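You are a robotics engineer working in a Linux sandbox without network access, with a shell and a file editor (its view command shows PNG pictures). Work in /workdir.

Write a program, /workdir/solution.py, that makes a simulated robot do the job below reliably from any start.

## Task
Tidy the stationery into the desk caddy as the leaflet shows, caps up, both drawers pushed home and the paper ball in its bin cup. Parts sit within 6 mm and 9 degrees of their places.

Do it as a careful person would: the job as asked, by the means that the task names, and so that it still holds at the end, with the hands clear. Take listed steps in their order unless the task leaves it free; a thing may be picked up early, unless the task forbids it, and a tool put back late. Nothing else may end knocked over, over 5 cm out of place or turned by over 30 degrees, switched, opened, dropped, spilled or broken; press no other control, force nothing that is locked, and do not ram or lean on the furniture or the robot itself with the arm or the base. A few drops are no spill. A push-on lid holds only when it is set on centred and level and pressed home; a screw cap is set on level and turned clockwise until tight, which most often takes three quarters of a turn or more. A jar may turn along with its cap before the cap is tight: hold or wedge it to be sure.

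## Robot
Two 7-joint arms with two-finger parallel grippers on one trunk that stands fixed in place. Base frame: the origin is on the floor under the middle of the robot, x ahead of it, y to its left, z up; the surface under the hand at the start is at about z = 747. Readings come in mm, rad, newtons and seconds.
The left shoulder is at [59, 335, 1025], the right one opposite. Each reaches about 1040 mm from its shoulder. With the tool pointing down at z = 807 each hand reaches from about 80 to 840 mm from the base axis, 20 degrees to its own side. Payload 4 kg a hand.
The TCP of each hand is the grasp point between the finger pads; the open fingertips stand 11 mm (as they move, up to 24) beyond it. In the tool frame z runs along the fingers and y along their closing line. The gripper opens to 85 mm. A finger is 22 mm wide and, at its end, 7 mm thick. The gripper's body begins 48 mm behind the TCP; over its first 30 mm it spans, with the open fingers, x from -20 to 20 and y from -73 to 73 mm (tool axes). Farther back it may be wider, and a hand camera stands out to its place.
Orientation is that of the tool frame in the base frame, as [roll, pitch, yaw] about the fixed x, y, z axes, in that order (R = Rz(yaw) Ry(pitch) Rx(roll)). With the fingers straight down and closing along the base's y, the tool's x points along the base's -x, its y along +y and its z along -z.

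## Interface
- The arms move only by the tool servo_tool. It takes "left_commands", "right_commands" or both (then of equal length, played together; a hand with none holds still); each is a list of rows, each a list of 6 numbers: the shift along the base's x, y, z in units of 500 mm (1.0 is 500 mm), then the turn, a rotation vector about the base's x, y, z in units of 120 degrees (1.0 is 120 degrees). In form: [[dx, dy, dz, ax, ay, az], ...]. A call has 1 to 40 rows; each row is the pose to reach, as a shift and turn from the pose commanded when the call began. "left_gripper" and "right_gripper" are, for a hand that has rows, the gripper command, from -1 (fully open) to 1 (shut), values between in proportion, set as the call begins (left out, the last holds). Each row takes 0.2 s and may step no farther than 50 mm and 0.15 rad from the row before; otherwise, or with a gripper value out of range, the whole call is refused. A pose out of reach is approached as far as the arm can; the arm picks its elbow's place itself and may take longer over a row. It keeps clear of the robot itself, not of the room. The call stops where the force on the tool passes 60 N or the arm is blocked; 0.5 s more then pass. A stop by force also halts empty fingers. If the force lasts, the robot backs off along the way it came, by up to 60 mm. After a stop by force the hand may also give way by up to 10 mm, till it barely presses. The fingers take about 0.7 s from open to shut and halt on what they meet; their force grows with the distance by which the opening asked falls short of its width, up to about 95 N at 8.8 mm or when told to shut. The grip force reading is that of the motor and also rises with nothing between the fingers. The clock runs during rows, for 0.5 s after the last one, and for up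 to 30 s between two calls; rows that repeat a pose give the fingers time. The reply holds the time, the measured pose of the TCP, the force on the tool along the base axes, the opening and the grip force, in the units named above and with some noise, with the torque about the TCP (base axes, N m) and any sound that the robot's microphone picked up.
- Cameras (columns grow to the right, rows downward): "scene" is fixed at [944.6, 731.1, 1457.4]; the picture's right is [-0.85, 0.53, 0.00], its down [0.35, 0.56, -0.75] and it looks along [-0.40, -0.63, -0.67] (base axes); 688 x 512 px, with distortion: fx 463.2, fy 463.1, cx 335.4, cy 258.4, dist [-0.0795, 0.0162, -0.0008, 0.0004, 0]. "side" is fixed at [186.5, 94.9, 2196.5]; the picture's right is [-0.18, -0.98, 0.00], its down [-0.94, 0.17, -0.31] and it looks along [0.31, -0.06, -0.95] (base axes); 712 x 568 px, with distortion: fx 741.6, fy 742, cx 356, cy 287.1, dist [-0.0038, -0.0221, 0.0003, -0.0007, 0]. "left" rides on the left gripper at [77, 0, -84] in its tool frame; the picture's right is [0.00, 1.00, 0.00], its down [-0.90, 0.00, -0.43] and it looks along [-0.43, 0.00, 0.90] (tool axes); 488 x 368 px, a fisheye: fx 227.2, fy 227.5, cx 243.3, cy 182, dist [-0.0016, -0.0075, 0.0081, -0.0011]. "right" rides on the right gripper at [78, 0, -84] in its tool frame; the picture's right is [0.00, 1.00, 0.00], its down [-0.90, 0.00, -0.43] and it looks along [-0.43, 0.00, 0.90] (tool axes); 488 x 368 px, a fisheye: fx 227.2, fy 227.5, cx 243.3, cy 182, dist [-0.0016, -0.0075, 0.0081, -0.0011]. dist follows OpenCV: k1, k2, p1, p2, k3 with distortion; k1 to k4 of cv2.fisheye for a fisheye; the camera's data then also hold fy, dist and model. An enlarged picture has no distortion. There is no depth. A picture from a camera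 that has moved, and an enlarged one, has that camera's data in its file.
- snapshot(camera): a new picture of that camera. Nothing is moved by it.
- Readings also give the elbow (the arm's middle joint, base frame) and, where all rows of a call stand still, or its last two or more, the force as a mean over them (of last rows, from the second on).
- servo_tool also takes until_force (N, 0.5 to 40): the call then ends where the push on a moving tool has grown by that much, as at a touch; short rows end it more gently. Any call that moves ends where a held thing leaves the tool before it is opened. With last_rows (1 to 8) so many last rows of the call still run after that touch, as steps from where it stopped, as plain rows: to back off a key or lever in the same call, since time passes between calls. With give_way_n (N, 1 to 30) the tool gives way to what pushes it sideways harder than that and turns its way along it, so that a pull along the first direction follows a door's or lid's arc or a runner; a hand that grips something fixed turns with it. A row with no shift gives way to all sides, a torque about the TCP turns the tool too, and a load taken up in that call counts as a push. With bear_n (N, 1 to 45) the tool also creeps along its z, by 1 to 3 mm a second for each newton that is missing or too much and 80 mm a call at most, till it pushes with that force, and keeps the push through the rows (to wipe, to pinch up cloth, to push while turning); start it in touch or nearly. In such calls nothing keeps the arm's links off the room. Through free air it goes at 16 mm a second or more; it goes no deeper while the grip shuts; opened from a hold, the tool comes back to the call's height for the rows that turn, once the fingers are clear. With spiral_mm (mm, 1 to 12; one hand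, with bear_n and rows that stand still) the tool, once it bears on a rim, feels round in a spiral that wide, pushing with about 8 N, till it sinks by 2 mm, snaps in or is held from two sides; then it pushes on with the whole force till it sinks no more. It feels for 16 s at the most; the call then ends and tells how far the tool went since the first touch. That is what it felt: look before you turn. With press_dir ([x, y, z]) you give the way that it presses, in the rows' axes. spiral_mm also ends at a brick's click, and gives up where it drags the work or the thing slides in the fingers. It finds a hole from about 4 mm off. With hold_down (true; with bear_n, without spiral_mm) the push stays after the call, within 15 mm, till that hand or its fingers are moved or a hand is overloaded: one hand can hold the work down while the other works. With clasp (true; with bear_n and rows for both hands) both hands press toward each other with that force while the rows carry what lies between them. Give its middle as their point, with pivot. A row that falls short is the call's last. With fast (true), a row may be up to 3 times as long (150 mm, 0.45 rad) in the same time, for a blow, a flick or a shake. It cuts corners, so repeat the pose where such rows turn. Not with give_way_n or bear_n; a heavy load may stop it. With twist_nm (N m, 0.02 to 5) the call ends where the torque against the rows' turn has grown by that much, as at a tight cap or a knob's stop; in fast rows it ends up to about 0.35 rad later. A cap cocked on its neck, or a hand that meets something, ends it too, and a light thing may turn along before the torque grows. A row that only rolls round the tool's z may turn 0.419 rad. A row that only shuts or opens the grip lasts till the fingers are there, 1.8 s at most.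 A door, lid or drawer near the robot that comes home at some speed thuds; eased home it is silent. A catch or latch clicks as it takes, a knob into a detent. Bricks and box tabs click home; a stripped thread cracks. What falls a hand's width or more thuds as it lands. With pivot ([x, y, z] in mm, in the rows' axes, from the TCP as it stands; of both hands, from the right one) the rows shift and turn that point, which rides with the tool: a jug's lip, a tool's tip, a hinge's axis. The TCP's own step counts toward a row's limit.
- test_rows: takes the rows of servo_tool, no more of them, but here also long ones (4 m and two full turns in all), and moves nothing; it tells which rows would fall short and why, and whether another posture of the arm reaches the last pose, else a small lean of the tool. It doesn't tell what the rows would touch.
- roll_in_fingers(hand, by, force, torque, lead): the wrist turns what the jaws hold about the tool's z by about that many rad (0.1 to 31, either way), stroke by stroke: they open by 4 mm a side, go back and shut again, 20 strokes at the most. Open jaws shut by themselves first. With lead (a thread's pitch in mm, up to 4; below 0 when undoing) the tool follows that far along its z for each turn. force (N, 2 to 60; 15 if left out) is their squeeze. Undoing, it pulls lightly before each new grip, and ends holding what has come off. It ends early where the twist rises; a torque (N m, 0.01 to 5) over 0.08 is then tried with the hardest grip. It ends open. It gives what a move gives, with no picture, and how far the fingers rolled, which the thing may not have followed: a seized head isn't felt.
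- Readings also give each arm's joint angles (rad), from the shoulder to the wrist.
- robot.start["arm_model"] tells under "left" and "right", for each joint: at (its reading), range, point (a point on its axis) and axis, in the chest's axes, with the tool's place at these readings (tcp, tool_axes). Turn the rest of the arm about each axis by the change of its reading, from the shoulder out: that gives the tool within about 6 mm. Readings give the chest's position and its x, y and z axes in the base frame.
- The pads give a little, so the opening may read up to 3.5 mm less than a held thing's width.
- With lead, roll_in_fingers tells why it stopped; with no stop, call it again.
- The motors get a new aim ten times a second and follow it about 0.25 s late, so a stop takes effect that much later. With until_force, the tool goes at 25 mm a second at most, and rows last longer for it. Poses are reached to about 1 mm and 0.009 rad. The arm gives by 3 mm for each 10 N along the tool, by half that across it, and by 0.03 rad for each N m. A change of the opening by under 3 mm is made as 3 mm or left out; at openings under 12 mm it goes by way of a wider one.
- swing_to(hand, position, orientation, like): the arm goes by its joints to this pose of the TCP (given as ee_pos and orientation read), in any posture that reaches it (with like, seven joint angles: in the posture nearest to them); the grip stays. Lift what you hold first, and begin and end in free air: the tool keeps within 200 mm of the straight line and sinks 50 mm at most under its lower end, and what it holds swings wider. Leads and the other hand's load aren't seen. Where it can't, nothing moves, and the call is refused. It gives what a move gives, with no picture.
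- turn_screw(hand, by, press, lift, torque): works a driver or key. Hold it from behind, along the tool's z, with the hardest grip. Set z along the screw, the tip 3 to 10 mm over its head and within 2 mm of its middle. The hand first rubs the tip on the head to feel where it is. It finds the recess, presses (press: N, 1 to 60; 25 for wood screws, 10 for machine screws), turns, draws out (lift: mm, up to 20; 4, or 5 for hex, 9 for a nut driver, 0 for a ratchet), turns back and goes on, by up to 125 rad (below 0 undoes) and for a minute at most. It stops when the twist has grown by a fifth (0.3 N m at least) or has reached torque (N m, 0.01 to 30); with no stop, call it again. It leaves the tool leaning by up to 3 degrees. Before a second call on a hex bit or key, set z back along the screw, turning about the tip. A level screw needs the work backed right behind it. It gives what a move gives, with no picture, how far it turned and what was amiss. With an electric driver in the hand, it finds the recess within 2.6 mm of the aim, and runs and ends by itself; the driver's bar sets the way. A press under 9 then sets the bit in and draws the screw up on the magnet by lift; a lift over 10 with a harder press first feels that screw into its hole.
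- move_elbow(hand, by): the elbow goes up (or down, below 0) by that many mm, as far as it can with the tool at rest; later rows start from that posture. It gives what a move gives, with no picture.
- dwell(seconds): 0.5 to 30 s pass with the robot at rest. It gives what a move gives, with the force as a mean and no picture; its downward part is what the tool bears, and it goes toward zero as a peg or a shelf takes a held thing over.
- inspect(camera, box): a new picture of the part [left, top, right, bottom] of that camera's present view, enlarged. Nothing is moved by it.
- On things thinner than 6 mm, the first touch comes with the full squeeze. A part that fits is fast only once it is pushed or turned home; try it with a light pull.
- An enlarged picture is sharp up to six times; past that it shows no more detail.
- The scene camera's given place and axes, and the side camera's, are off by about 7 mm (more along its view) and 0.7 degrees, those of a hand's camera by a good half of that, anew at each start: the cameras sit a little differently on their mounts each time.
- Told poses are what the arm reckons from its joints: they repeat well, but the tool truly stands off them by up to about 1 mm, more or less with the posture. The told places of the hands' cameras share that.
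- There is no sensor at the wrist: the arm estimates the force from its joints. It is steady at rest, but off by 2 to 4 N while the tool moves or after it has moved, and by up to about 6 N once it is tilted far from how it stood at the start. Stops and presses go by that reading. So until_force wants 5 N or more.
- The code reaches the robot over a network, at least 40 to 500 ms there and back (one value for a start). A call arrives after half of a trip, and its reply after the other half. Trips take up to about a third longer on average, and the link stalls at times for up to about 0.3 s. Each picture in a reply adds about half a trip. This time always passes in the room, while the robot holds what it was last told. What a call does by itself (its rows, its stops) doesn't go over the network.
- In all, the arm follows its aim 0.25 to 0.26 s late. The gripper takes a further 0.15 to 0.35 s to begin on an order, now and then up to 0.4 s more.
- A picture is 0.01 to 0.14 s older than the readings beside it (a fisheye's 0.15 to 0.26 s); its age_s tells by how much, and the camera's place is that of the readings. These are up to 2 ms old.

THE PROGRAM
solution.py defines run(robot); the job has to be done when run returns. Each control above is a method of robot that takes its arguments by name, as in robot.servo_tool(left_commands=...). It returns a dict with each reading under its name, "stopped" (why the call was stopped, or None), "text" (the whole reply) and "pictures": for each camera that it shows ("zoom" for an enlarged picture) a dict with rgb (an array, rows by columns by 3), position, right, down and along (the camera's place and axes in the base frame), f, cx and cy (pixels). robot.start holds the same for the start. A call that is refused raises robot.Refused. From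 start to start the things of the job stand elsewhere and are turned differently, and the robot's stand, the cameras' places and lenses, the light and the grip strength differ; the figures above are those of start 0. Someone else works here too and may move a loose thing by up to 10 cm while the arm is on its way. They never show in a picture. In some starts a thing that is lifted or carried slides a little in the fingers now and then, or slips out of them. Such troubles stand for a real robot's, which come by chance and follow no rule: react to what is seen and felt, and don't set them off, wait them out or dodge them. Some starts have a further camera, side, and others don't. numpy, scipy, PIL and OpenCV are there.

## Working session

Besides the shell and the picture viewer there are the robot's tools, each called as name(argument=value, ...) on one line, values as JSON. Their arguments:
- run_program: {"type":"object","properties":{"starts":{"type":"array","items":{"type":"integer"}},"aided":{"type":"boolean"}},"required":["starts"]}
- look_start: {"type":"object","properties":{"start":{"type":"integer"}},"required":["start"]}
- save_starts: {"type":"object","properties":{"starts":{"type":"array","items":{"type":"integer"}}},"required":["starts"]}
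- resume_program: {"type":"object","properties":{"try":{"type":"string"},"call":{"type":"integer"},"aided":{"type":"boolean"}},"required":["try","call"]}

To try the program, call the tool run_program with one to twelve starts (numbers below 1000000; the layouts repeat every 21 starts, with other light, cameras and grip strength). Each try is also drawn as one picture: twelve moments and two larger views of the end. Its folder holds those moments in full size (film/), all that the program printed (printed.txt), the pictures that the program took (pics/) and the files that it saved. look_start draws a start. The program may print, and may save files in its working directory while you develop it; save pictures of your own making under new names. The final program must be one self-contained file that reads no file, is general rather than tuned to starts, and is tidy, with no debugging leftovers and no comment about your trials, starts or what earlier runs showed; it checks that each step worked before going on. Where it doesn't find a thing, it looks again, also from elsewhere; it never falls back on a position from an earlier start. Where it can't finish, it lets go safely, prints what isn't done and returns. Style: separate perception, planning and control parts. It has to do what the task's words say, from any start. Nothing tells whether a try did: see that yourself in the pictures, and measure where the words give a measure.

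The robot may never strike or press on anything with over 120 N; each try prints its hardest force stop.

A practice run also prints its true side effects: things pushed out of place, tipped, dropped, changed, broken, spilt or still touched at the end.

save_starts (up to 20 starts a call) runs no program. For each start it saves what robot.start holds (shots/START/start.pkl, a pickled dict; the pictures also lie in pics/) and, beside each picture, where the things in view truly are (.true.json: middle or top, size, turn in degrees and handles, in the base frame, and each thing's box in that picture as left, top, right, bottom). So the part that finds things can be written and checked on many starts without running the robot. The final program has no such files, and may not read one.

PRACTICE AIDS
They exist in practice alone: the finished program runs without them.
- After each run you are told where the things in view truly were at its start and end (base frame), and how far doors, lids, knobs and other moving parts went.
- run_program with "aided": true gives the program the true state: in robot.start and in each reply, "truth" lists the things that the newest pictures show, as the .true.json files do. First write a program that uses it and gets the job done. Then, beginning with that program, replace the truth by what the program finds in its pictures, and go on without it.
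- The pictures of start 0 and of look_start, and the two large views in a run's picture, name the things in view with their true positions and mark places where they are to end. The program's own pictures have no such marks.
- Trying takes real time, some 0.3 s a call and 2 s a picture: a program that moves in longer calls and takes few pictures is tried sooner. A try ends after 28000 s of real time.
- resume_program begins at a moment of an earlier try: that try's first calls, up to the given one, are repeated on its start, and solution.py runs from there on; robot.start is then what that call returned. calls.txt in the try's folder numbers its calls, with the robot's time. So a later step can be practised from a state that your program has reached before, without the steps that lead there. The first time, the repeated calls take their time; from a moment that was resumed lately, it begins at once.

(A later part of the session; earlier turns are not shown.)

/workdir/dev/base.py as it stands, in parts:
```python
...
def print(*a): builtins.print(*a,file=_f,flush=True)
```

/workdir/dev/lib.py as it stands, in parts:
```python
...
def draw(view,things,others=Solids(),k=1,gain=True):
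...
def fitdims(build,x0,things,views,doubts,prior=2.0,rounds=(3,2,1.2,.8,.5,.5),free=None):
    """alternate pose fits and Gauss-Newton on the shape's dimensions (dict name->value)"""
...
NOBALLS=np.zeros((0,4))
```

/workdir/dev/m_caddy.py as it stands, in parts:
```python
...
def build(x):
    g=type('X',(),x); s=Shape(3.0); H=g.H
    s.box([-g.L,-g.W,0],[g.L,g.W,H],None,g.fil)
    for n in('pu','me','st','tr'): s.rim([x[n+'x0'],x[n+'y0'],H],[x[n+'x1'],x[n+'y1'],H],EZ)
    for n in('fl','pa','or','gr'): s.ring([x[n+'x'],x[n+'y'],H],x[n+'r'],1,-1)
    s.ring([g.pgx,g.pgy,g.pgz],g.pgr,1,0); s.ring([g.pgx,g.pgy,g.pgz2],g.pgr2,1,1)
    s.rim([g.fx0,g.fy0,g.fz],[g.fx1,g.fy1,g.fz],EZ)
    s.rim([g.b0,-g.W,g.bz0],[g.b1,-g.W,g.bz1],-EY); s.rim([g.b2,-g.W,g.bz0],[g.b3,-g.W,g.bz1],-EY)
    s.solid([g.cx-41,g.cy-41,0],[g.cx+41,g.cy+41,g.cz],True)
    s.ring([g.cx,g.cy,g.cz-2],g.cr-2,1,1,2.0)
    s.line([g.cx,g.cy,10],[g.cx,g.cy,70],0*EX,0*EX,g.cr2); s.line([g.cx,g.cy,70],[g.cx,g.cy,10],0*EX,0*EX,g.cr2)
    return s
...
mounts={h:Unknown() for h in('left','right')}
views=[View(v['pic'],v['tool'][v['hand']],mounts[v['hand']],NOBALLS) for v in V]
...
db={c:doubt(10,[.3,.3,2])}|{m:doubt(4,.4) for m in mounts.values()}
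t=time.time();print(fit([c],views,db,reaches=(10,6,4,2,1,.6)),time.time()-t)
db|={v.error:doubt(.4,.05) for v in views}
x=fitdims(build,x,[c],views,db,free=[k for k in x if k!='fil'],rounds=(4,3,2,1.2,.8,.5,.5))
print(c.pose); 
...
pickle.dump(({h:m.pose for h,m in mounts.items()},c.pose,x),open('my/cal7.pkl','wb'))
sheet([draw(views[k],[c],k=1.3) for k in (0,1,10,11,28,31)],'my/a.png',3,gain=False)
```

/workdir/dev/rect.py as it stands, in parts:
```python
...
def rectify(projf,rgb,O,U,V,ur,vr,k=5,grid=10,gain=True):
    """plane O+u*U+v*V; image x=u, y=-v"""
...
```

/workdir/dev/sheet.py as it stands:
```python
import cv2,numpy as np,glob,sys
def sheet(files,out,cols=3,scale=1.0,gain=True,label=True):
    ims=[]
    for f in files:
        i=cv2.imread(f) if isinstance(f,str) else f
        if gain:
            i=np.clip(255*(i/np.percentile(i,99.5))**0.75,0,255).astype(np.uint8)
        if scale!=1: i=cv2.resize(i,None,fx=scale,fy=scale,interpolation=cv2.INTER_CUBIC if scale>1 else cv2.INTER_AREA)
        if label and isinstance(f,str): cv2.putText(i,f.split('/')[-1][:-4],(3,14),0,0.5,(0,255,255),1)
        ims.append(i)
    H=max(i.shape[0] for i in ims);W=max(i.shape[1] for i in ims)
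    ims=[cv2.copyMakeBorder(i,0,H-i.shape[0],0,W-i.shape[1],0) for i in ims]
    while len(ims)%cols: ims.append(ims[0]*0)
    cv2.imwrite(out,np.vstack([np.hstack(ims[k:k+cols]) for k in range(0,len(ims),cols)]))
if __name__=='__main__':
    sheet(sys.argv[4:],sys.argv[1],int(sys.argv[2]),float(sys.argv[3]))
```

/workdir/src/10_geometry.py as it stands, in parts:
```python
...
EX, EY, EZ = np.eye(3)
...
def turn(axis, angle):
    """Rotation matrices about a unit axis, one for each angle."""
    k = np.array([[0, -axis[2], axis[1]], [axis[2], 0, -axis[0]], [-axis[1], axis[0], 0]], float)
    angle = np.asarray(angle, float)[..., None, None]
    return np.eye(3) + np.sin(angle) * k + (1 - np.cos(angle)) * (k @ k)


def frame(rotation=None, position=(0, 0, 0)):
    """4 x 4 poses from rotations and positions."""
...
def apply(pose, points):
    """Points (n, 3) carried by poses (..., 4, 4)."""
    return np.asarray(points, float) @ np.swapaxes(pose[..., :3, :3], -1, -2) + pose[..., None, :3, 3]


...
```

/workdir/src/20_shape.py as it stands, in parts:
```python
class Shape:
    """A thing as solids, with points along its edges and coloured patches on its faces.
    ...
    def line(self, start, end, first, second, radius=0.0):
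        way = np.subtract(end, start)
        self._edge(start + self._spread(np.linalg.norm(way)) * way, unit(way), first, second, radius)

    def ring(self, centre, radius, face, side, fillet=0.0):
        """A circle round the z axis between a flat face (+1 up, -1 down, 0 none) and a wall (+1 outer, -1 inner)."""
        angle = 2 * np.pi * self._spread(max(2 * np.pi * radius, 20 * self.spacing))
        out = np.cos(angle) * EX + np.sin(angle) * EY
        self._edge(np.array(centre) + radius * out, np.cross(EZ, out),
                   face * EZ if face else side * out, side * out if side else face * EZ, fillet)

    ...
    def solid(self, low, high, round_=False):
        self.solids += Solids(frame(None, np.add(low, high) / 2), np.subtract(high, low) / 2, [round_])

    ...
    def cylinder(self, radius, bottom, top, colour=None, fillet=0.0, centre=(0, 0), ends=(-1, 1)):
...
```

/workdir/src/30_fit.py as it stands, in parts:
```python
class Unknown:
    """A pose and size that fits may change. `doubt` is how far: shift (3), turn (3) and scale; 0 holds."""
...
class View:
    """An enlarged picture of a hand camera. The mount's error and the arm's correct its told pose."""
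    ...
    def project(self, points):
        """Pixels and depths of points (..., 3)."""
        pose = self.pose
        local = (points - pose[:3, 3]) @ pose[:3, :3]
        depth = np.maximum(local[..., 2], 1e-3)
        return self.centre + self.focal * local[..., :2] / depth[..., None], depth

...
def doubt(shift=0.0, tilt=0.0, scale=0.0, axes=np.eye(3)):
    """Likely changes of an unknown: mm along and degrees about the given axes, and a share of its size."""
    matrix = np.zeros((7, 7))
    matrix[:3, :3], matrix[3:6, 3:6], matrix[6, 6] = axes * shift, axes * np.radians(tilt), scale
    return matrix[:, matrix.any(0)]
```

View /workdir/my/a.png

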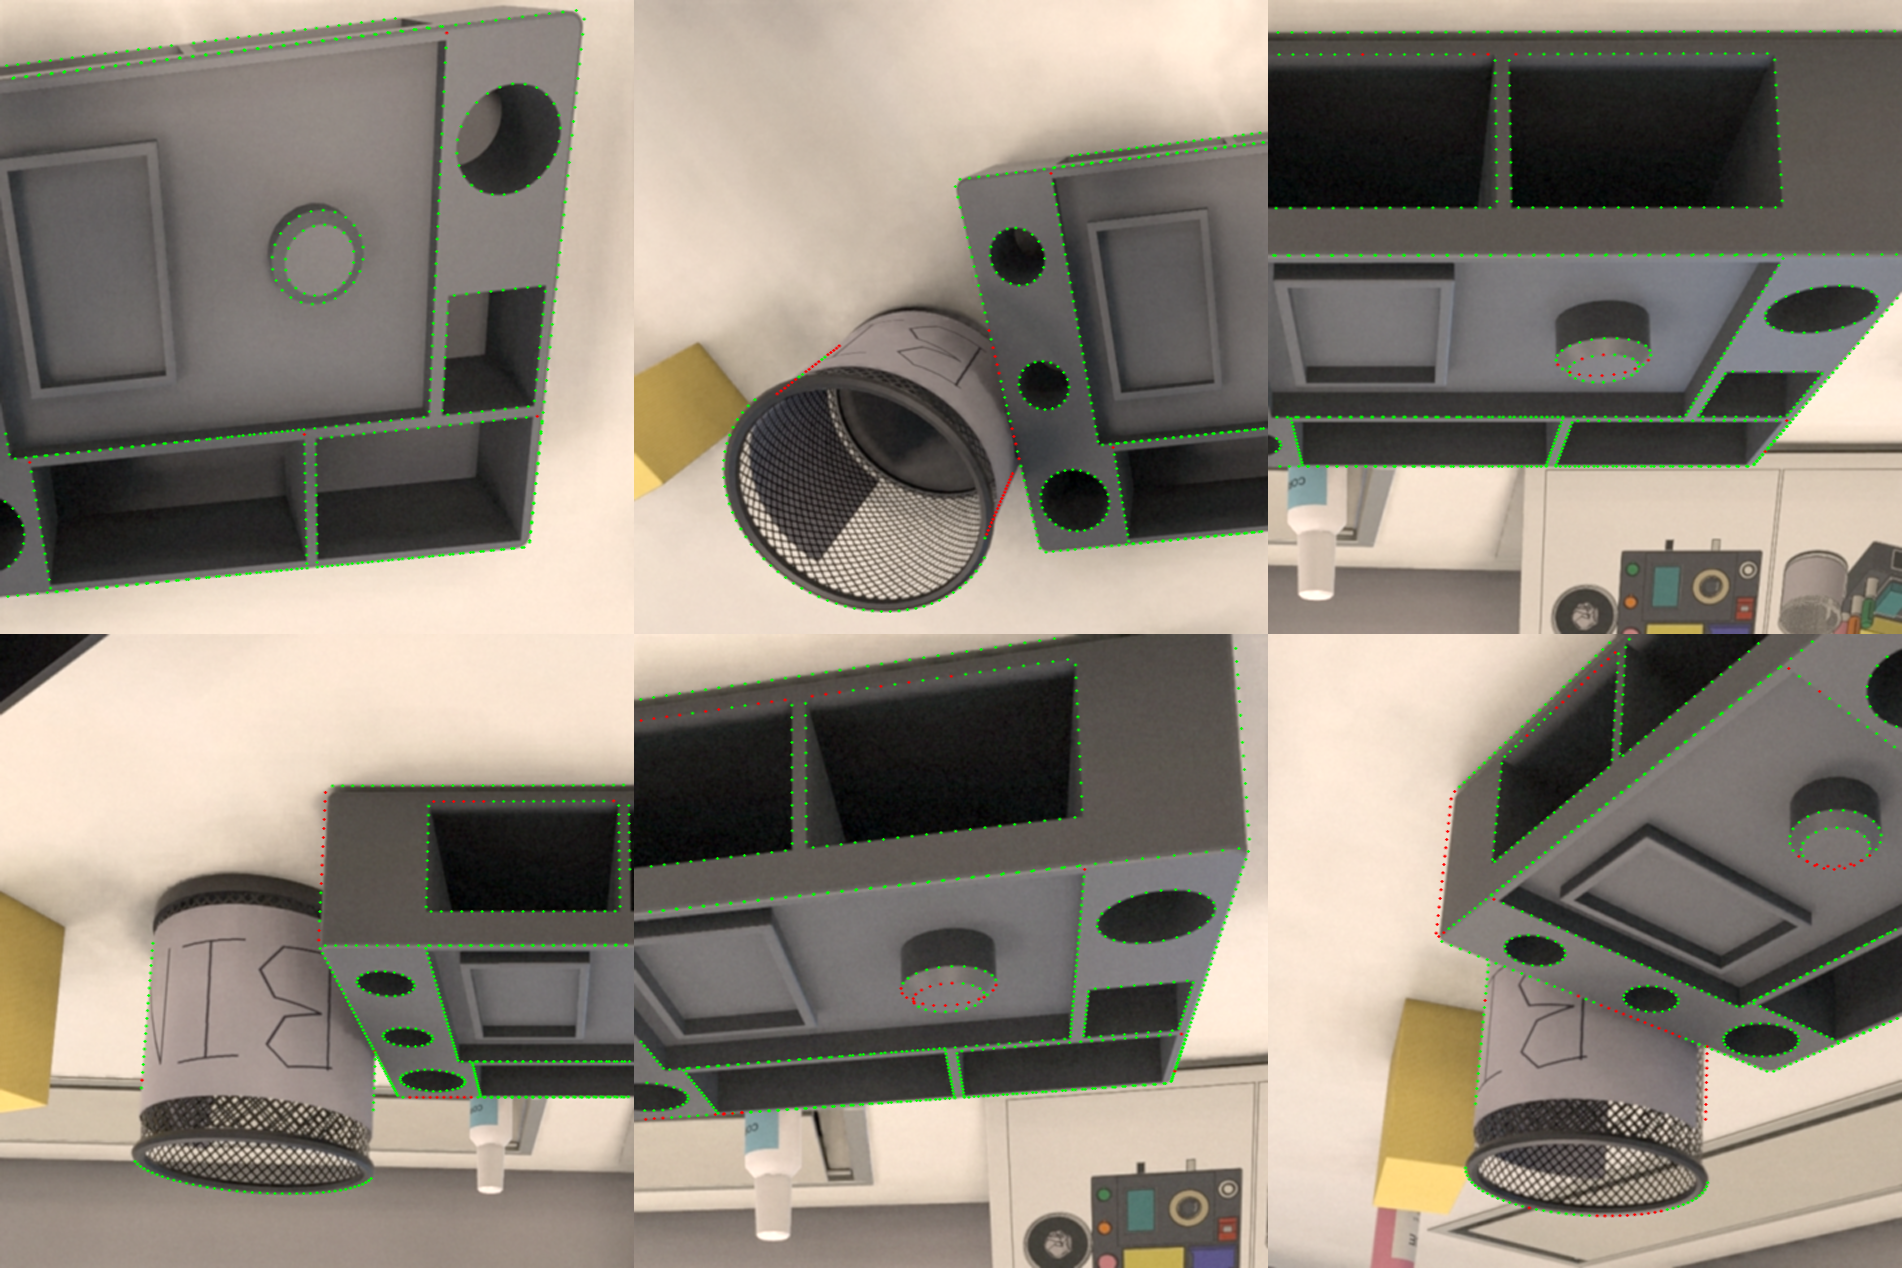

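```bash
cd /workdir; python3 - <<'E'
import re
s=open('dev/m_caddy.py').read()
s=s.replace("s.box([-g.L,-g.W,0],[g.L,g.W,H],None,g.fil)","""s.solid([-g.L,-g.W,0],[g.L,g.W,41]); s.solid([-g.L,-g.W,0],[-58,g.W,H]); s.solid([58,-g.W,0],[g.L,g.W,H]); s.solid([-g.L,25,0],[g.L,g.W,H]); s.solid([-g.L,-g.W,0],[g.L,-66,H])
    f=g.fil
    for sg in(-1,1):
        s.line([-85,sg*(g.W-f),H-f],[85,sg*(g.W-f),H-f],EZ,sg*EY,f); s.line([sg*(g.L-f),-65,H-f],[sg*(g.L-f),65,H-f],EZ,sg*EX,f)
        s.line([-85,sg*g.W,g.z0],[85,sg*g.W,g.z0],-EZ,sg*EY); s.line([sg*g.L,-65,g.z0],[sg*g.L,65,g.z0],-EZ,sg*EX)
        for t in(-1,1): s.line([sg*(g.L-g.rc),t*(g.W-g.rc),4],[sg*(g.L-g.rc),t*(g.W-g.rc),49],sg*EX,t*EY,g.rc)
    s.rim([-57.8,-65.8,g.tz],[57.8,24.95,g.tz],EZ,1)""")
s=s.replace("s.line([g.cx,g.cy,10],[g.cx,g.cy,70],0*EX,0*EX,g.cr2); s.line([g.cx,g.cy,70],[g.cx,g.cy,10],0*EX,0*EX,g.cr2)","s.ring([g.cx,g.cy,g.cbz],g.cr2,-1,1)")
s=re.sub(r"x=dict\(L=.*?cr2=41\)","""x=dict(L=88.8,W=68.8,H=51.4,fil=0.6,z0=1,rc=3,tz=43.5,cbz=1,pux0=-85.9,pux1=-26.8,puy0=28,puy1=65.9,mex0=-23.8,mex1=52.6,mey0=28,mey1=65.9,stx0=-85.9,stx1=-61.2,sty0=-7.4,sty1=25,trx0=-57.8,trx1=57.8,try0=-65.8,try1=25,
 flx=-73.6,fly=-42.9,flr=12.2,pax=70.8,pay=47,par=13.3,orx=73.7,ory=.1,orr=9,grx=73.7,gry=-43.9,grr=9,pgx=-27.7,pgy=-21,pgz=56.3,pgr=8.5,pgz2=53.4,pgr2=11.4,fx0=12.8,fx1=46.5,fy0=-48.5,fy1=6.5,fz=48,b0=-57.8,b1=-1.5,b2=1.5,b3=57.8,bz0=5.5,bz1=40.8,cx=132,cy=19,cz=96.3,cr=43.2,cr2=40)""",s,flags=re.S)
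s=s.replace("reaches=(10,6,4,2,1,.6)","reaches=(10,6,4,2,1,.6)").replace("rounds=(4,3,2,1.2,.8,.5,.5)","rounds=(1.2,1,.8,.5,.5)").replace("if k!='fil']","if k not in('fil','H')]").replace("sheet([draw","#")
open('dev/m_caddy.py','w').write(s)
E
python3 dev/m_caddy.py
cat > dev/m_rect.py <<'E'
exec(open('/workdir/dev/lib.py').read())
from rect import *; from sheet import sheet
M,cp,x=pickle.load(open('my/cal7.pkl','rb')); mounts={h:Unknown(m) for h,m in M.items()}
V=pickle.load(open('runs/007_start7/views.pkl','rb')); s=256/263.5; Z=cp[2,3]
vs=[View(v['pic'],frame(v['pose'][1],v['pose'][0]),mounts[v['hand']],NOBALLS) for v in V]
def R(k,c,yaw,O,U,W,ur,vr,kk=5,grid=5):
    r=turn(EZ,np.radians(yaw))*s; v=vs[k]
    return rectify(lambda P:v.project(P)[0],V[k]['pic']['rgb'],np.r_[c,Z]+r@O,r@U,r@W,ur,vr,kk,grid)
if __name__=='__main__':
  pu=(590,467),127; st=(430,311),-146; dr=(607,176),-84
  ims=[R(0,*pu,[0,0,34],EX,EY,(-55,55),(-35,35)),R(2,*pu,[50,0,0],EY,EZ,(-55,55),(-5,45)),R(3,*pu,[0,28,0],EX,EZ,(-55,55),(-5,45)),
     R(4,*st,[0,0,28.5],EX,EY,(-55,55),(-20,20)),R(6,*st,[0,-10.5,0],EX,EZ,(-55,55),(-5,45)),R(8,*dr,[0,0,34],EY,EX,(-58,52),(-35,35)),
     R(9,*dr,[0,-54,0],EX,EZ,(-55,55),(-5,45)),R(10,*dr,[-5,0,0],EY,EZ,(-58,52),(-5,45)),R(24,(552,-306),-102,[0,0,9],EY,EX,(-70,70),(-20,20),3.9),
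     R(33,(817,-21),-90,[0,0,0],EX,EZ,(-55,55),(-5,80),4),R(31,(777,-392),-90,[0,0,0],EX,EZ,(-55,55),(-5,100),3.3),R(12,(722,198),0,[0,0,15.5],EX,EY,(-35,35),(-30,30))]
  sheet(ims,'my/a.png',3,gain=False)
E
python3 dev/m_rect.py
```

```text
[np.float64(0.7421969942055023)] 1.281630039215088
L=89.05 W=68.97 z0=0.08 rc=3.85(±0.2) tz=43.94 cbz=-1.81(±0.2) pux0=-86.25 pux1=-26.90 puy0=28.06 puy1=66.32 mex0=-23.87 mex1=52.72 mey0=28.06 mey1=66.30 stx0=-86.24 stx1=-61.44 sty0=-7.45 sty1=25.02 trx0=-57.96 trx1=58.01 try0=-66.04 try1=25.00 flx=-73.83 fly=-43.02 flr=12.23 pax=71.03 pay=47.14 par=13.38 orx=73.89 ory=0.13 orr=8.99 grx=73.89 gry=-43.99 grr=8.99 pgx=-27.79 pgy=-20.98 pgz=56.24 pgr=8.53 pgz2=53.37 pgr2=11.43 fx0=12.50 fx1=47.01 fy0=-48.78 fy1=6.80 fz=48.50 b0=-57.95 b1=-1.48 b2=1.51 b3=57.97 bz0=5.28 bz1=40.74 cx=132.41 cy=19.27 cz=96.32 cr=43.37 cr2=39.25(±0.2)
[[  0.11   0.99   0.   649.84]
 [ -0.99   0.11   0.    13.8 ]
 [  0.    -0.     1.   742.89]
 [  0.     0.     0.     1.  ]]
[ 0.98  1.35  0.54  0.28 -0.32 -0.06]
[ 1.52  0.63 -3.3  -0.14 -0.31 -0.23]
errs [0.15 0.2  0.17 0.01 0.02 0.01] [np.float64(0.8496968603399417)]
```

View /workdir/my/a.png

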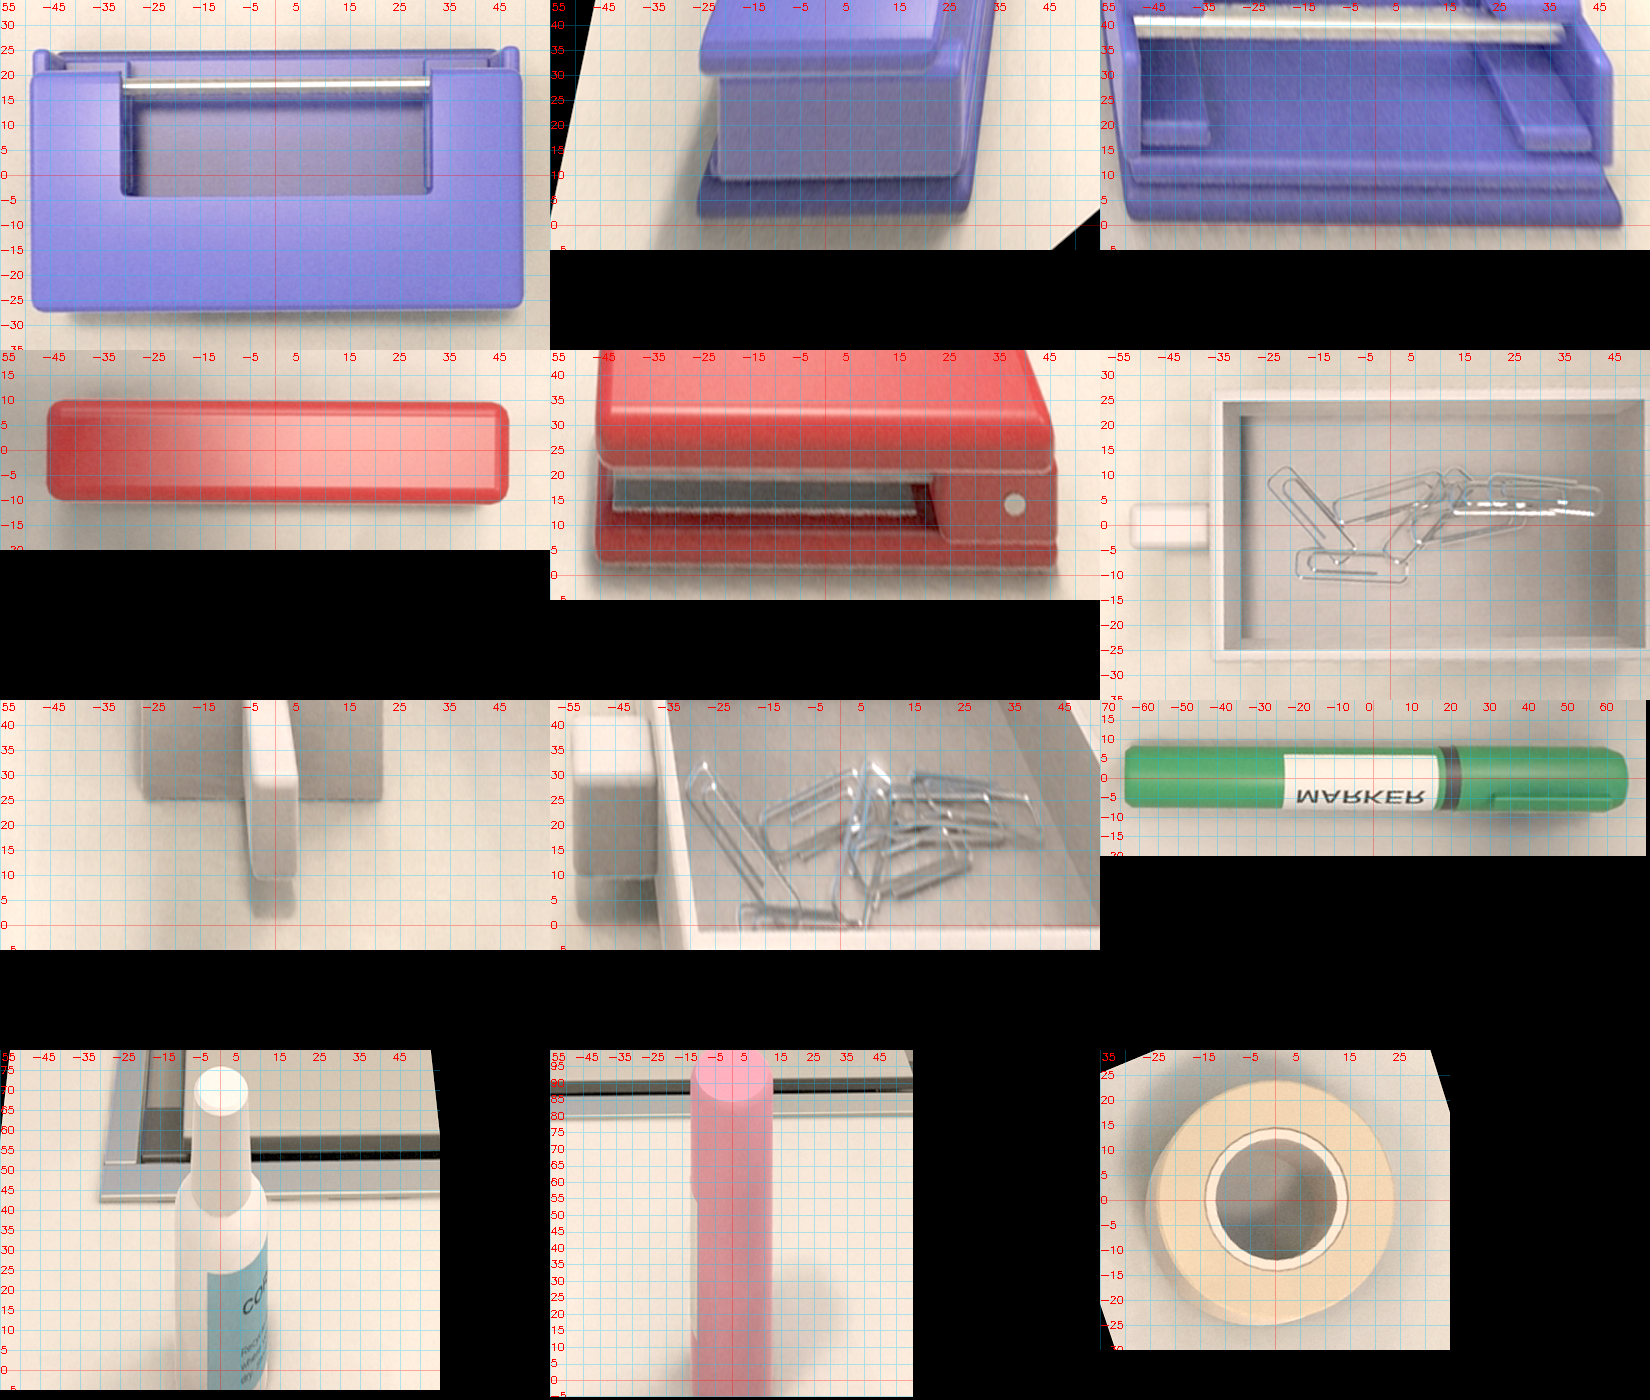

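```bash
cd /workdir; cat > dev/m_parts.py <<'E'
exec(open('/workdir/dev/m_rect.py').read().split("if __name__")[0])
def X(x): return type('X',(),x)
def punch(x):
    g=X(x); s=Shape(3.)
    s.box([-g.sx,-g.sy,0],[g.sx,g.sy,g.sz],None,1.5)
    s.solid([-47,-23,4],[47,25,9])
    for a in(-1,1):
        s.box(np.r_[sorted([a*g.c0,a*g.c1])[0],g.cy0,g.cz0],np.r_[sorted([a*g.c0,a*g.c1])[1],g.cy1,g.cz],None,1.3)
    s.box([-g.lx,g.ly0,g.lz0],[g.lx,g.ly1,g.lz1],None,2.)
    s.rim([-g.wx,g.wy,g.lz1-.6],[g.wx,40,g.lz1-.6],EZ)
    return s
def stapler(x):
    g=X(x); s=Shape(3.)
    s.box([g.b0,-g.by,0],[g.b1,g.by,g.bz],None,2)
    s.box([g.t0,-g.ty,g.tz0],[g.t1,g.ty,g.tz1],None,g.f)
    s.box([g.h0,-g.hy,5],[g.h1,g.hy,21],None,1.5)
    s.box([g.m0,-g.my,g.mz],[24,g.my,21],None,.3)
    return s
def drawer(x):
    g=X(x); s=Shape(3.)
    s.box([-g.w,g.y0,0],[g.w,g.y1,g.h],None,.3)
    s.rim([-g.iw,g.iy0,g.h],[g.iw,g.iy1,g.h],EZ)
    s.box([-g.k,g.ky,g.kz0],[g.k,g.y0+1,g.kz1],None,1.2)
    return s
def box(x):
    g=X(x); s=Shape(3.); s.box([-g.a,-g.b,0],[g.a,g.b,g.c],None,.2); return s
def tape(x):
    g=X(x); s=Shape(3.); s.cylinder(g.r,0,g.h,None,.3); s.ring([0,0,g.h],g.ri,1,-1); s.ring([0,0,g.h],g.rc,1,0); return s
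def paste(x):
    g=X(x); s=Shape(3.); s.cylinder(g.r,0,g.z,None,1,ends=(-1,)); s.cylinder(g.rc,g.z,g.h,None,1.5,ends=(1,)); return s
def fluid(x):
    g=X(x); s=Shape(3.); s.cylinder(g.r,0,g.z,None,1.5,ends=(-1,)); s.cylinder(g.rc,g.z2,g.h,None,.7); return s
def marker(x):
    g=X(x); s=Shape(3.); s.cylinder(g.r,0,g.z0,None,1.5,ends=(-1,)); s.cylinder(g.rc,g.z1,g.h,None,2.5,ends=(1,)); s.ring([0,0,g.z0],g.r,0,1); s.ring([0,0,g.z1],g.r,0,1); return s
def flat(c,yaw): return frame(turn(EZ,np.radians(yaw)),np.r_[c,Z])
def lying(c,yaw):
    R=turn(EZ,np.radians(yaw))@turn(EX,-np.pi/2); return frame(R,np.r_[c,Z+8]-R[:,2]*63.5*s)
jobs=[('punch',punch,dict(sx=50,sy=27.8,sz=4,c0=46.3,c1=49.3,cy0=-21.5,cy1=27,cz0=9,cz=31,lx=49.5,ly0=-27.3,ly1=21.5,lz0=30,lz1=34.6,wx=31,wy=-4),flat((590,467),127),[0,1,2,3]),
('stapler',stapler,dict(b0=-47,b1=47,by=10.5,bz=6,t0=-46.5,t1=47,ty=10.4,tz0=20,tz1=28.8,f=3,h0=23,h1=47,hy=10.3,m0=-43,my=6.5,mz=11),flat((430,311),-146),[4,5,6,7]),
('drawer',drawer,dict(w=27.3,y0=-37.5,y1=54,h=34,iw=25,iy0=-35,iy1=51.7,k=4.7,ky=-54,kz0=9,kz1=30),flat((607,176),-84),[8,9,10,11]),
('black',drawer,dict(w=27.3,y0=-37.5,y1=54,h=34,iw=25,iy0=-35,iy1=51.7,k=4.7,ky=-54,kz0=9,kz1=30),flat((481,-116),-142),[34,35]),
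('staples',box,dict(a=16.3,b=26.8,c=19.4),flat((652,317),159),[14,15]),('memo',box,dict(a=36.5,b=17.3,c=73),flat((689,-228),117),[28,29]),
('tape',tape,dict(r=24,h=15.6,ri=12.2,rc=14.2),flat((722,198),0),[12,13]),('paste',paste,dict(r=12,rc=12.5,z=60,h=94.5),flat((777,-392),0),[30,31]),
('fluid',fluid,dict(r=11.4,z=40,rc=7.2,z2=46,h=72),flat((817,-21),0),[32,33]),
('green',marker,dict(r=8,rc=8.5,z0=82,z1=86,h=127),lying((552,-306),-102),[24,25]),('orange',marker,dict(r=8,rc=8.5,z0=82,z1=86,h=127),lying((595,-377),100),[26,27])]
ims=[]
for n,b,x,pose,ks in jobs:
    t=T0(b(x),pose,s); W=[vs[k] for k in ks]
    db={t:doubt([2,2,.15],[0,0,2])}|{v.error:doubt(.25,.03) for v in W}
    fit([t],W,db,reaches=(2,1,.6)); print(n,end=' ')
    fitdims(b,x,[t],W,db,prior=1.,rounds=(1.5,1,.7,.5,.5)); print('   ',t.pose[:3,3],round(fit([t],W,{t:doubt(.01)},reaches=(.5,))[0],2))
    if n in('punch','stapler','paste','fluid','green'): ims+=[draw(v,[t]) for v in W[(1 if len(W)==4 else 1):][:2]]
sheet(ims,'my/a.png',4,0.9,gain=False)
G=[v for v in pickle.load(open('runs/008_start7/views.pkl','rb')) if v['tag']!='caddy']
ims=[]
for k,U,O,ur,vr,kk in((0,EX,[0,-10,0],(-60,105),(-30,135),3),(3,EY,[15,0,0],(-80,80),(-30,135),3),(7,EY,[15,0,0],(-80,80),(-30,135),3),(2,EX,[0,0,0],(-120,120),(100,400),1.65),(9,EY,[0,0,0],(-120,120),(100,400),1.65)):
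    g=G[k]; v=View(g['pic'],g['tool']['right'],mounts['right'],NOBALLS); T=g['tool']['left']
    ims.append(rectify(lambda P:v.project(apply(T,P))[0],g['pic']['rgb'],O,U,-EZ,ur,vr,kk,10 if kk>2 else 20))
sheet(ims,'my/b.png',3,gain=False)
E
python3 dev/m_parts.py
```

```text
punch sx=49.41 sy=27.77 sz=5.10(±0.5) c0=45.92 c1=50.02 cy0=-22.17(±0.3) cy1=25.89 cz0=9.36(±0.3) cz=29.93(±0.4) lx=49.24 ly0=-27.11 ly1=21.19 lz0=28.49(±0.2) lz1=35.00(±0.2) wx=31.27 wy=-4.43
    [589.49 466.84 742.93] 0.78
stapler b0=-46.60(±0.4) b1=46.73(±0.4) by=10.34 bz=5.80(±0.5) t0=-46.70(±0.4) t1=46.92(±0.4) ty=10.31 tz0=18.30(±0.4) tz1=28.14(±0.4) f=2.99(±0.5) h0=23.29(±0.4) h1=46.93(±0.4) hy=10.20 m0=-43.00(±0.6) my=7.37(±0.3) mz=12.92(±0.6)
    [429.82 310.78 742.78] 0.84
drawer w=27.14 y0=-36.70(±0.4) y1=53.75(±0.4) h=33.96(±0.2) iw=24.89 iy0=-35.63(±0.4) iy1=51.37(±0.5) k=4.69 ky=-53.55(±0.5) kz0=8.14(±0.4) kz1=28.59(±0.4)
    [606.8  175.56 742.7 ] 0.75
black w=26.98 y0=-36.30(±0.4) y1=53.43(±0.5) h=33.96(±0.2) iw=24.92 iy0=-35.44(±0.5) iy1=50.96(±0.5) k=4.55(±0.2) ky=-53.47(±0.5) kz0=8.41(±0.5) kz1=28.65(±0.5)
    [ 480.97 -116.32  742.68] 0.81
staples a=16.30 b=26.80 c=19.05(±0.2)
    [652.03 317.32 742.81] 0.94
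memo a=36.31 b=17.20 c=72.74(±0.2)
    [ 688.52 -228.21  742.59] 0.93
tape r=23.95 h=15.26(±0.2) ri=12.16 rc=14.15
    [722.1  198.08 742.8 ] 0.83
paste r=12.32 rc=12.40 z=60.00(±1.0) h=93.95(±0.4)
    [ 776.53 -391.81  742.87] 0.86
fluid r=11.53 z=40.00(±1.0) rc=6.92 z2=46.22(±0.4) h=71.13(±0.3)
    [816.31 -21.37 742.86] 0.76
green r=7.97 rc=8.30 z0=80.60(±0.3) z1=84.71(±0.3) h=126.79(±0.3)
    [ 491.17 -293.87  750.85] 0.85
orange r=7.85 rc=8.49 z0=80.43(±0.3) z1=84.04(±0.3) h=126.61(±0.3)
    [ 655.65 -365.48  750.89] 0.83
```

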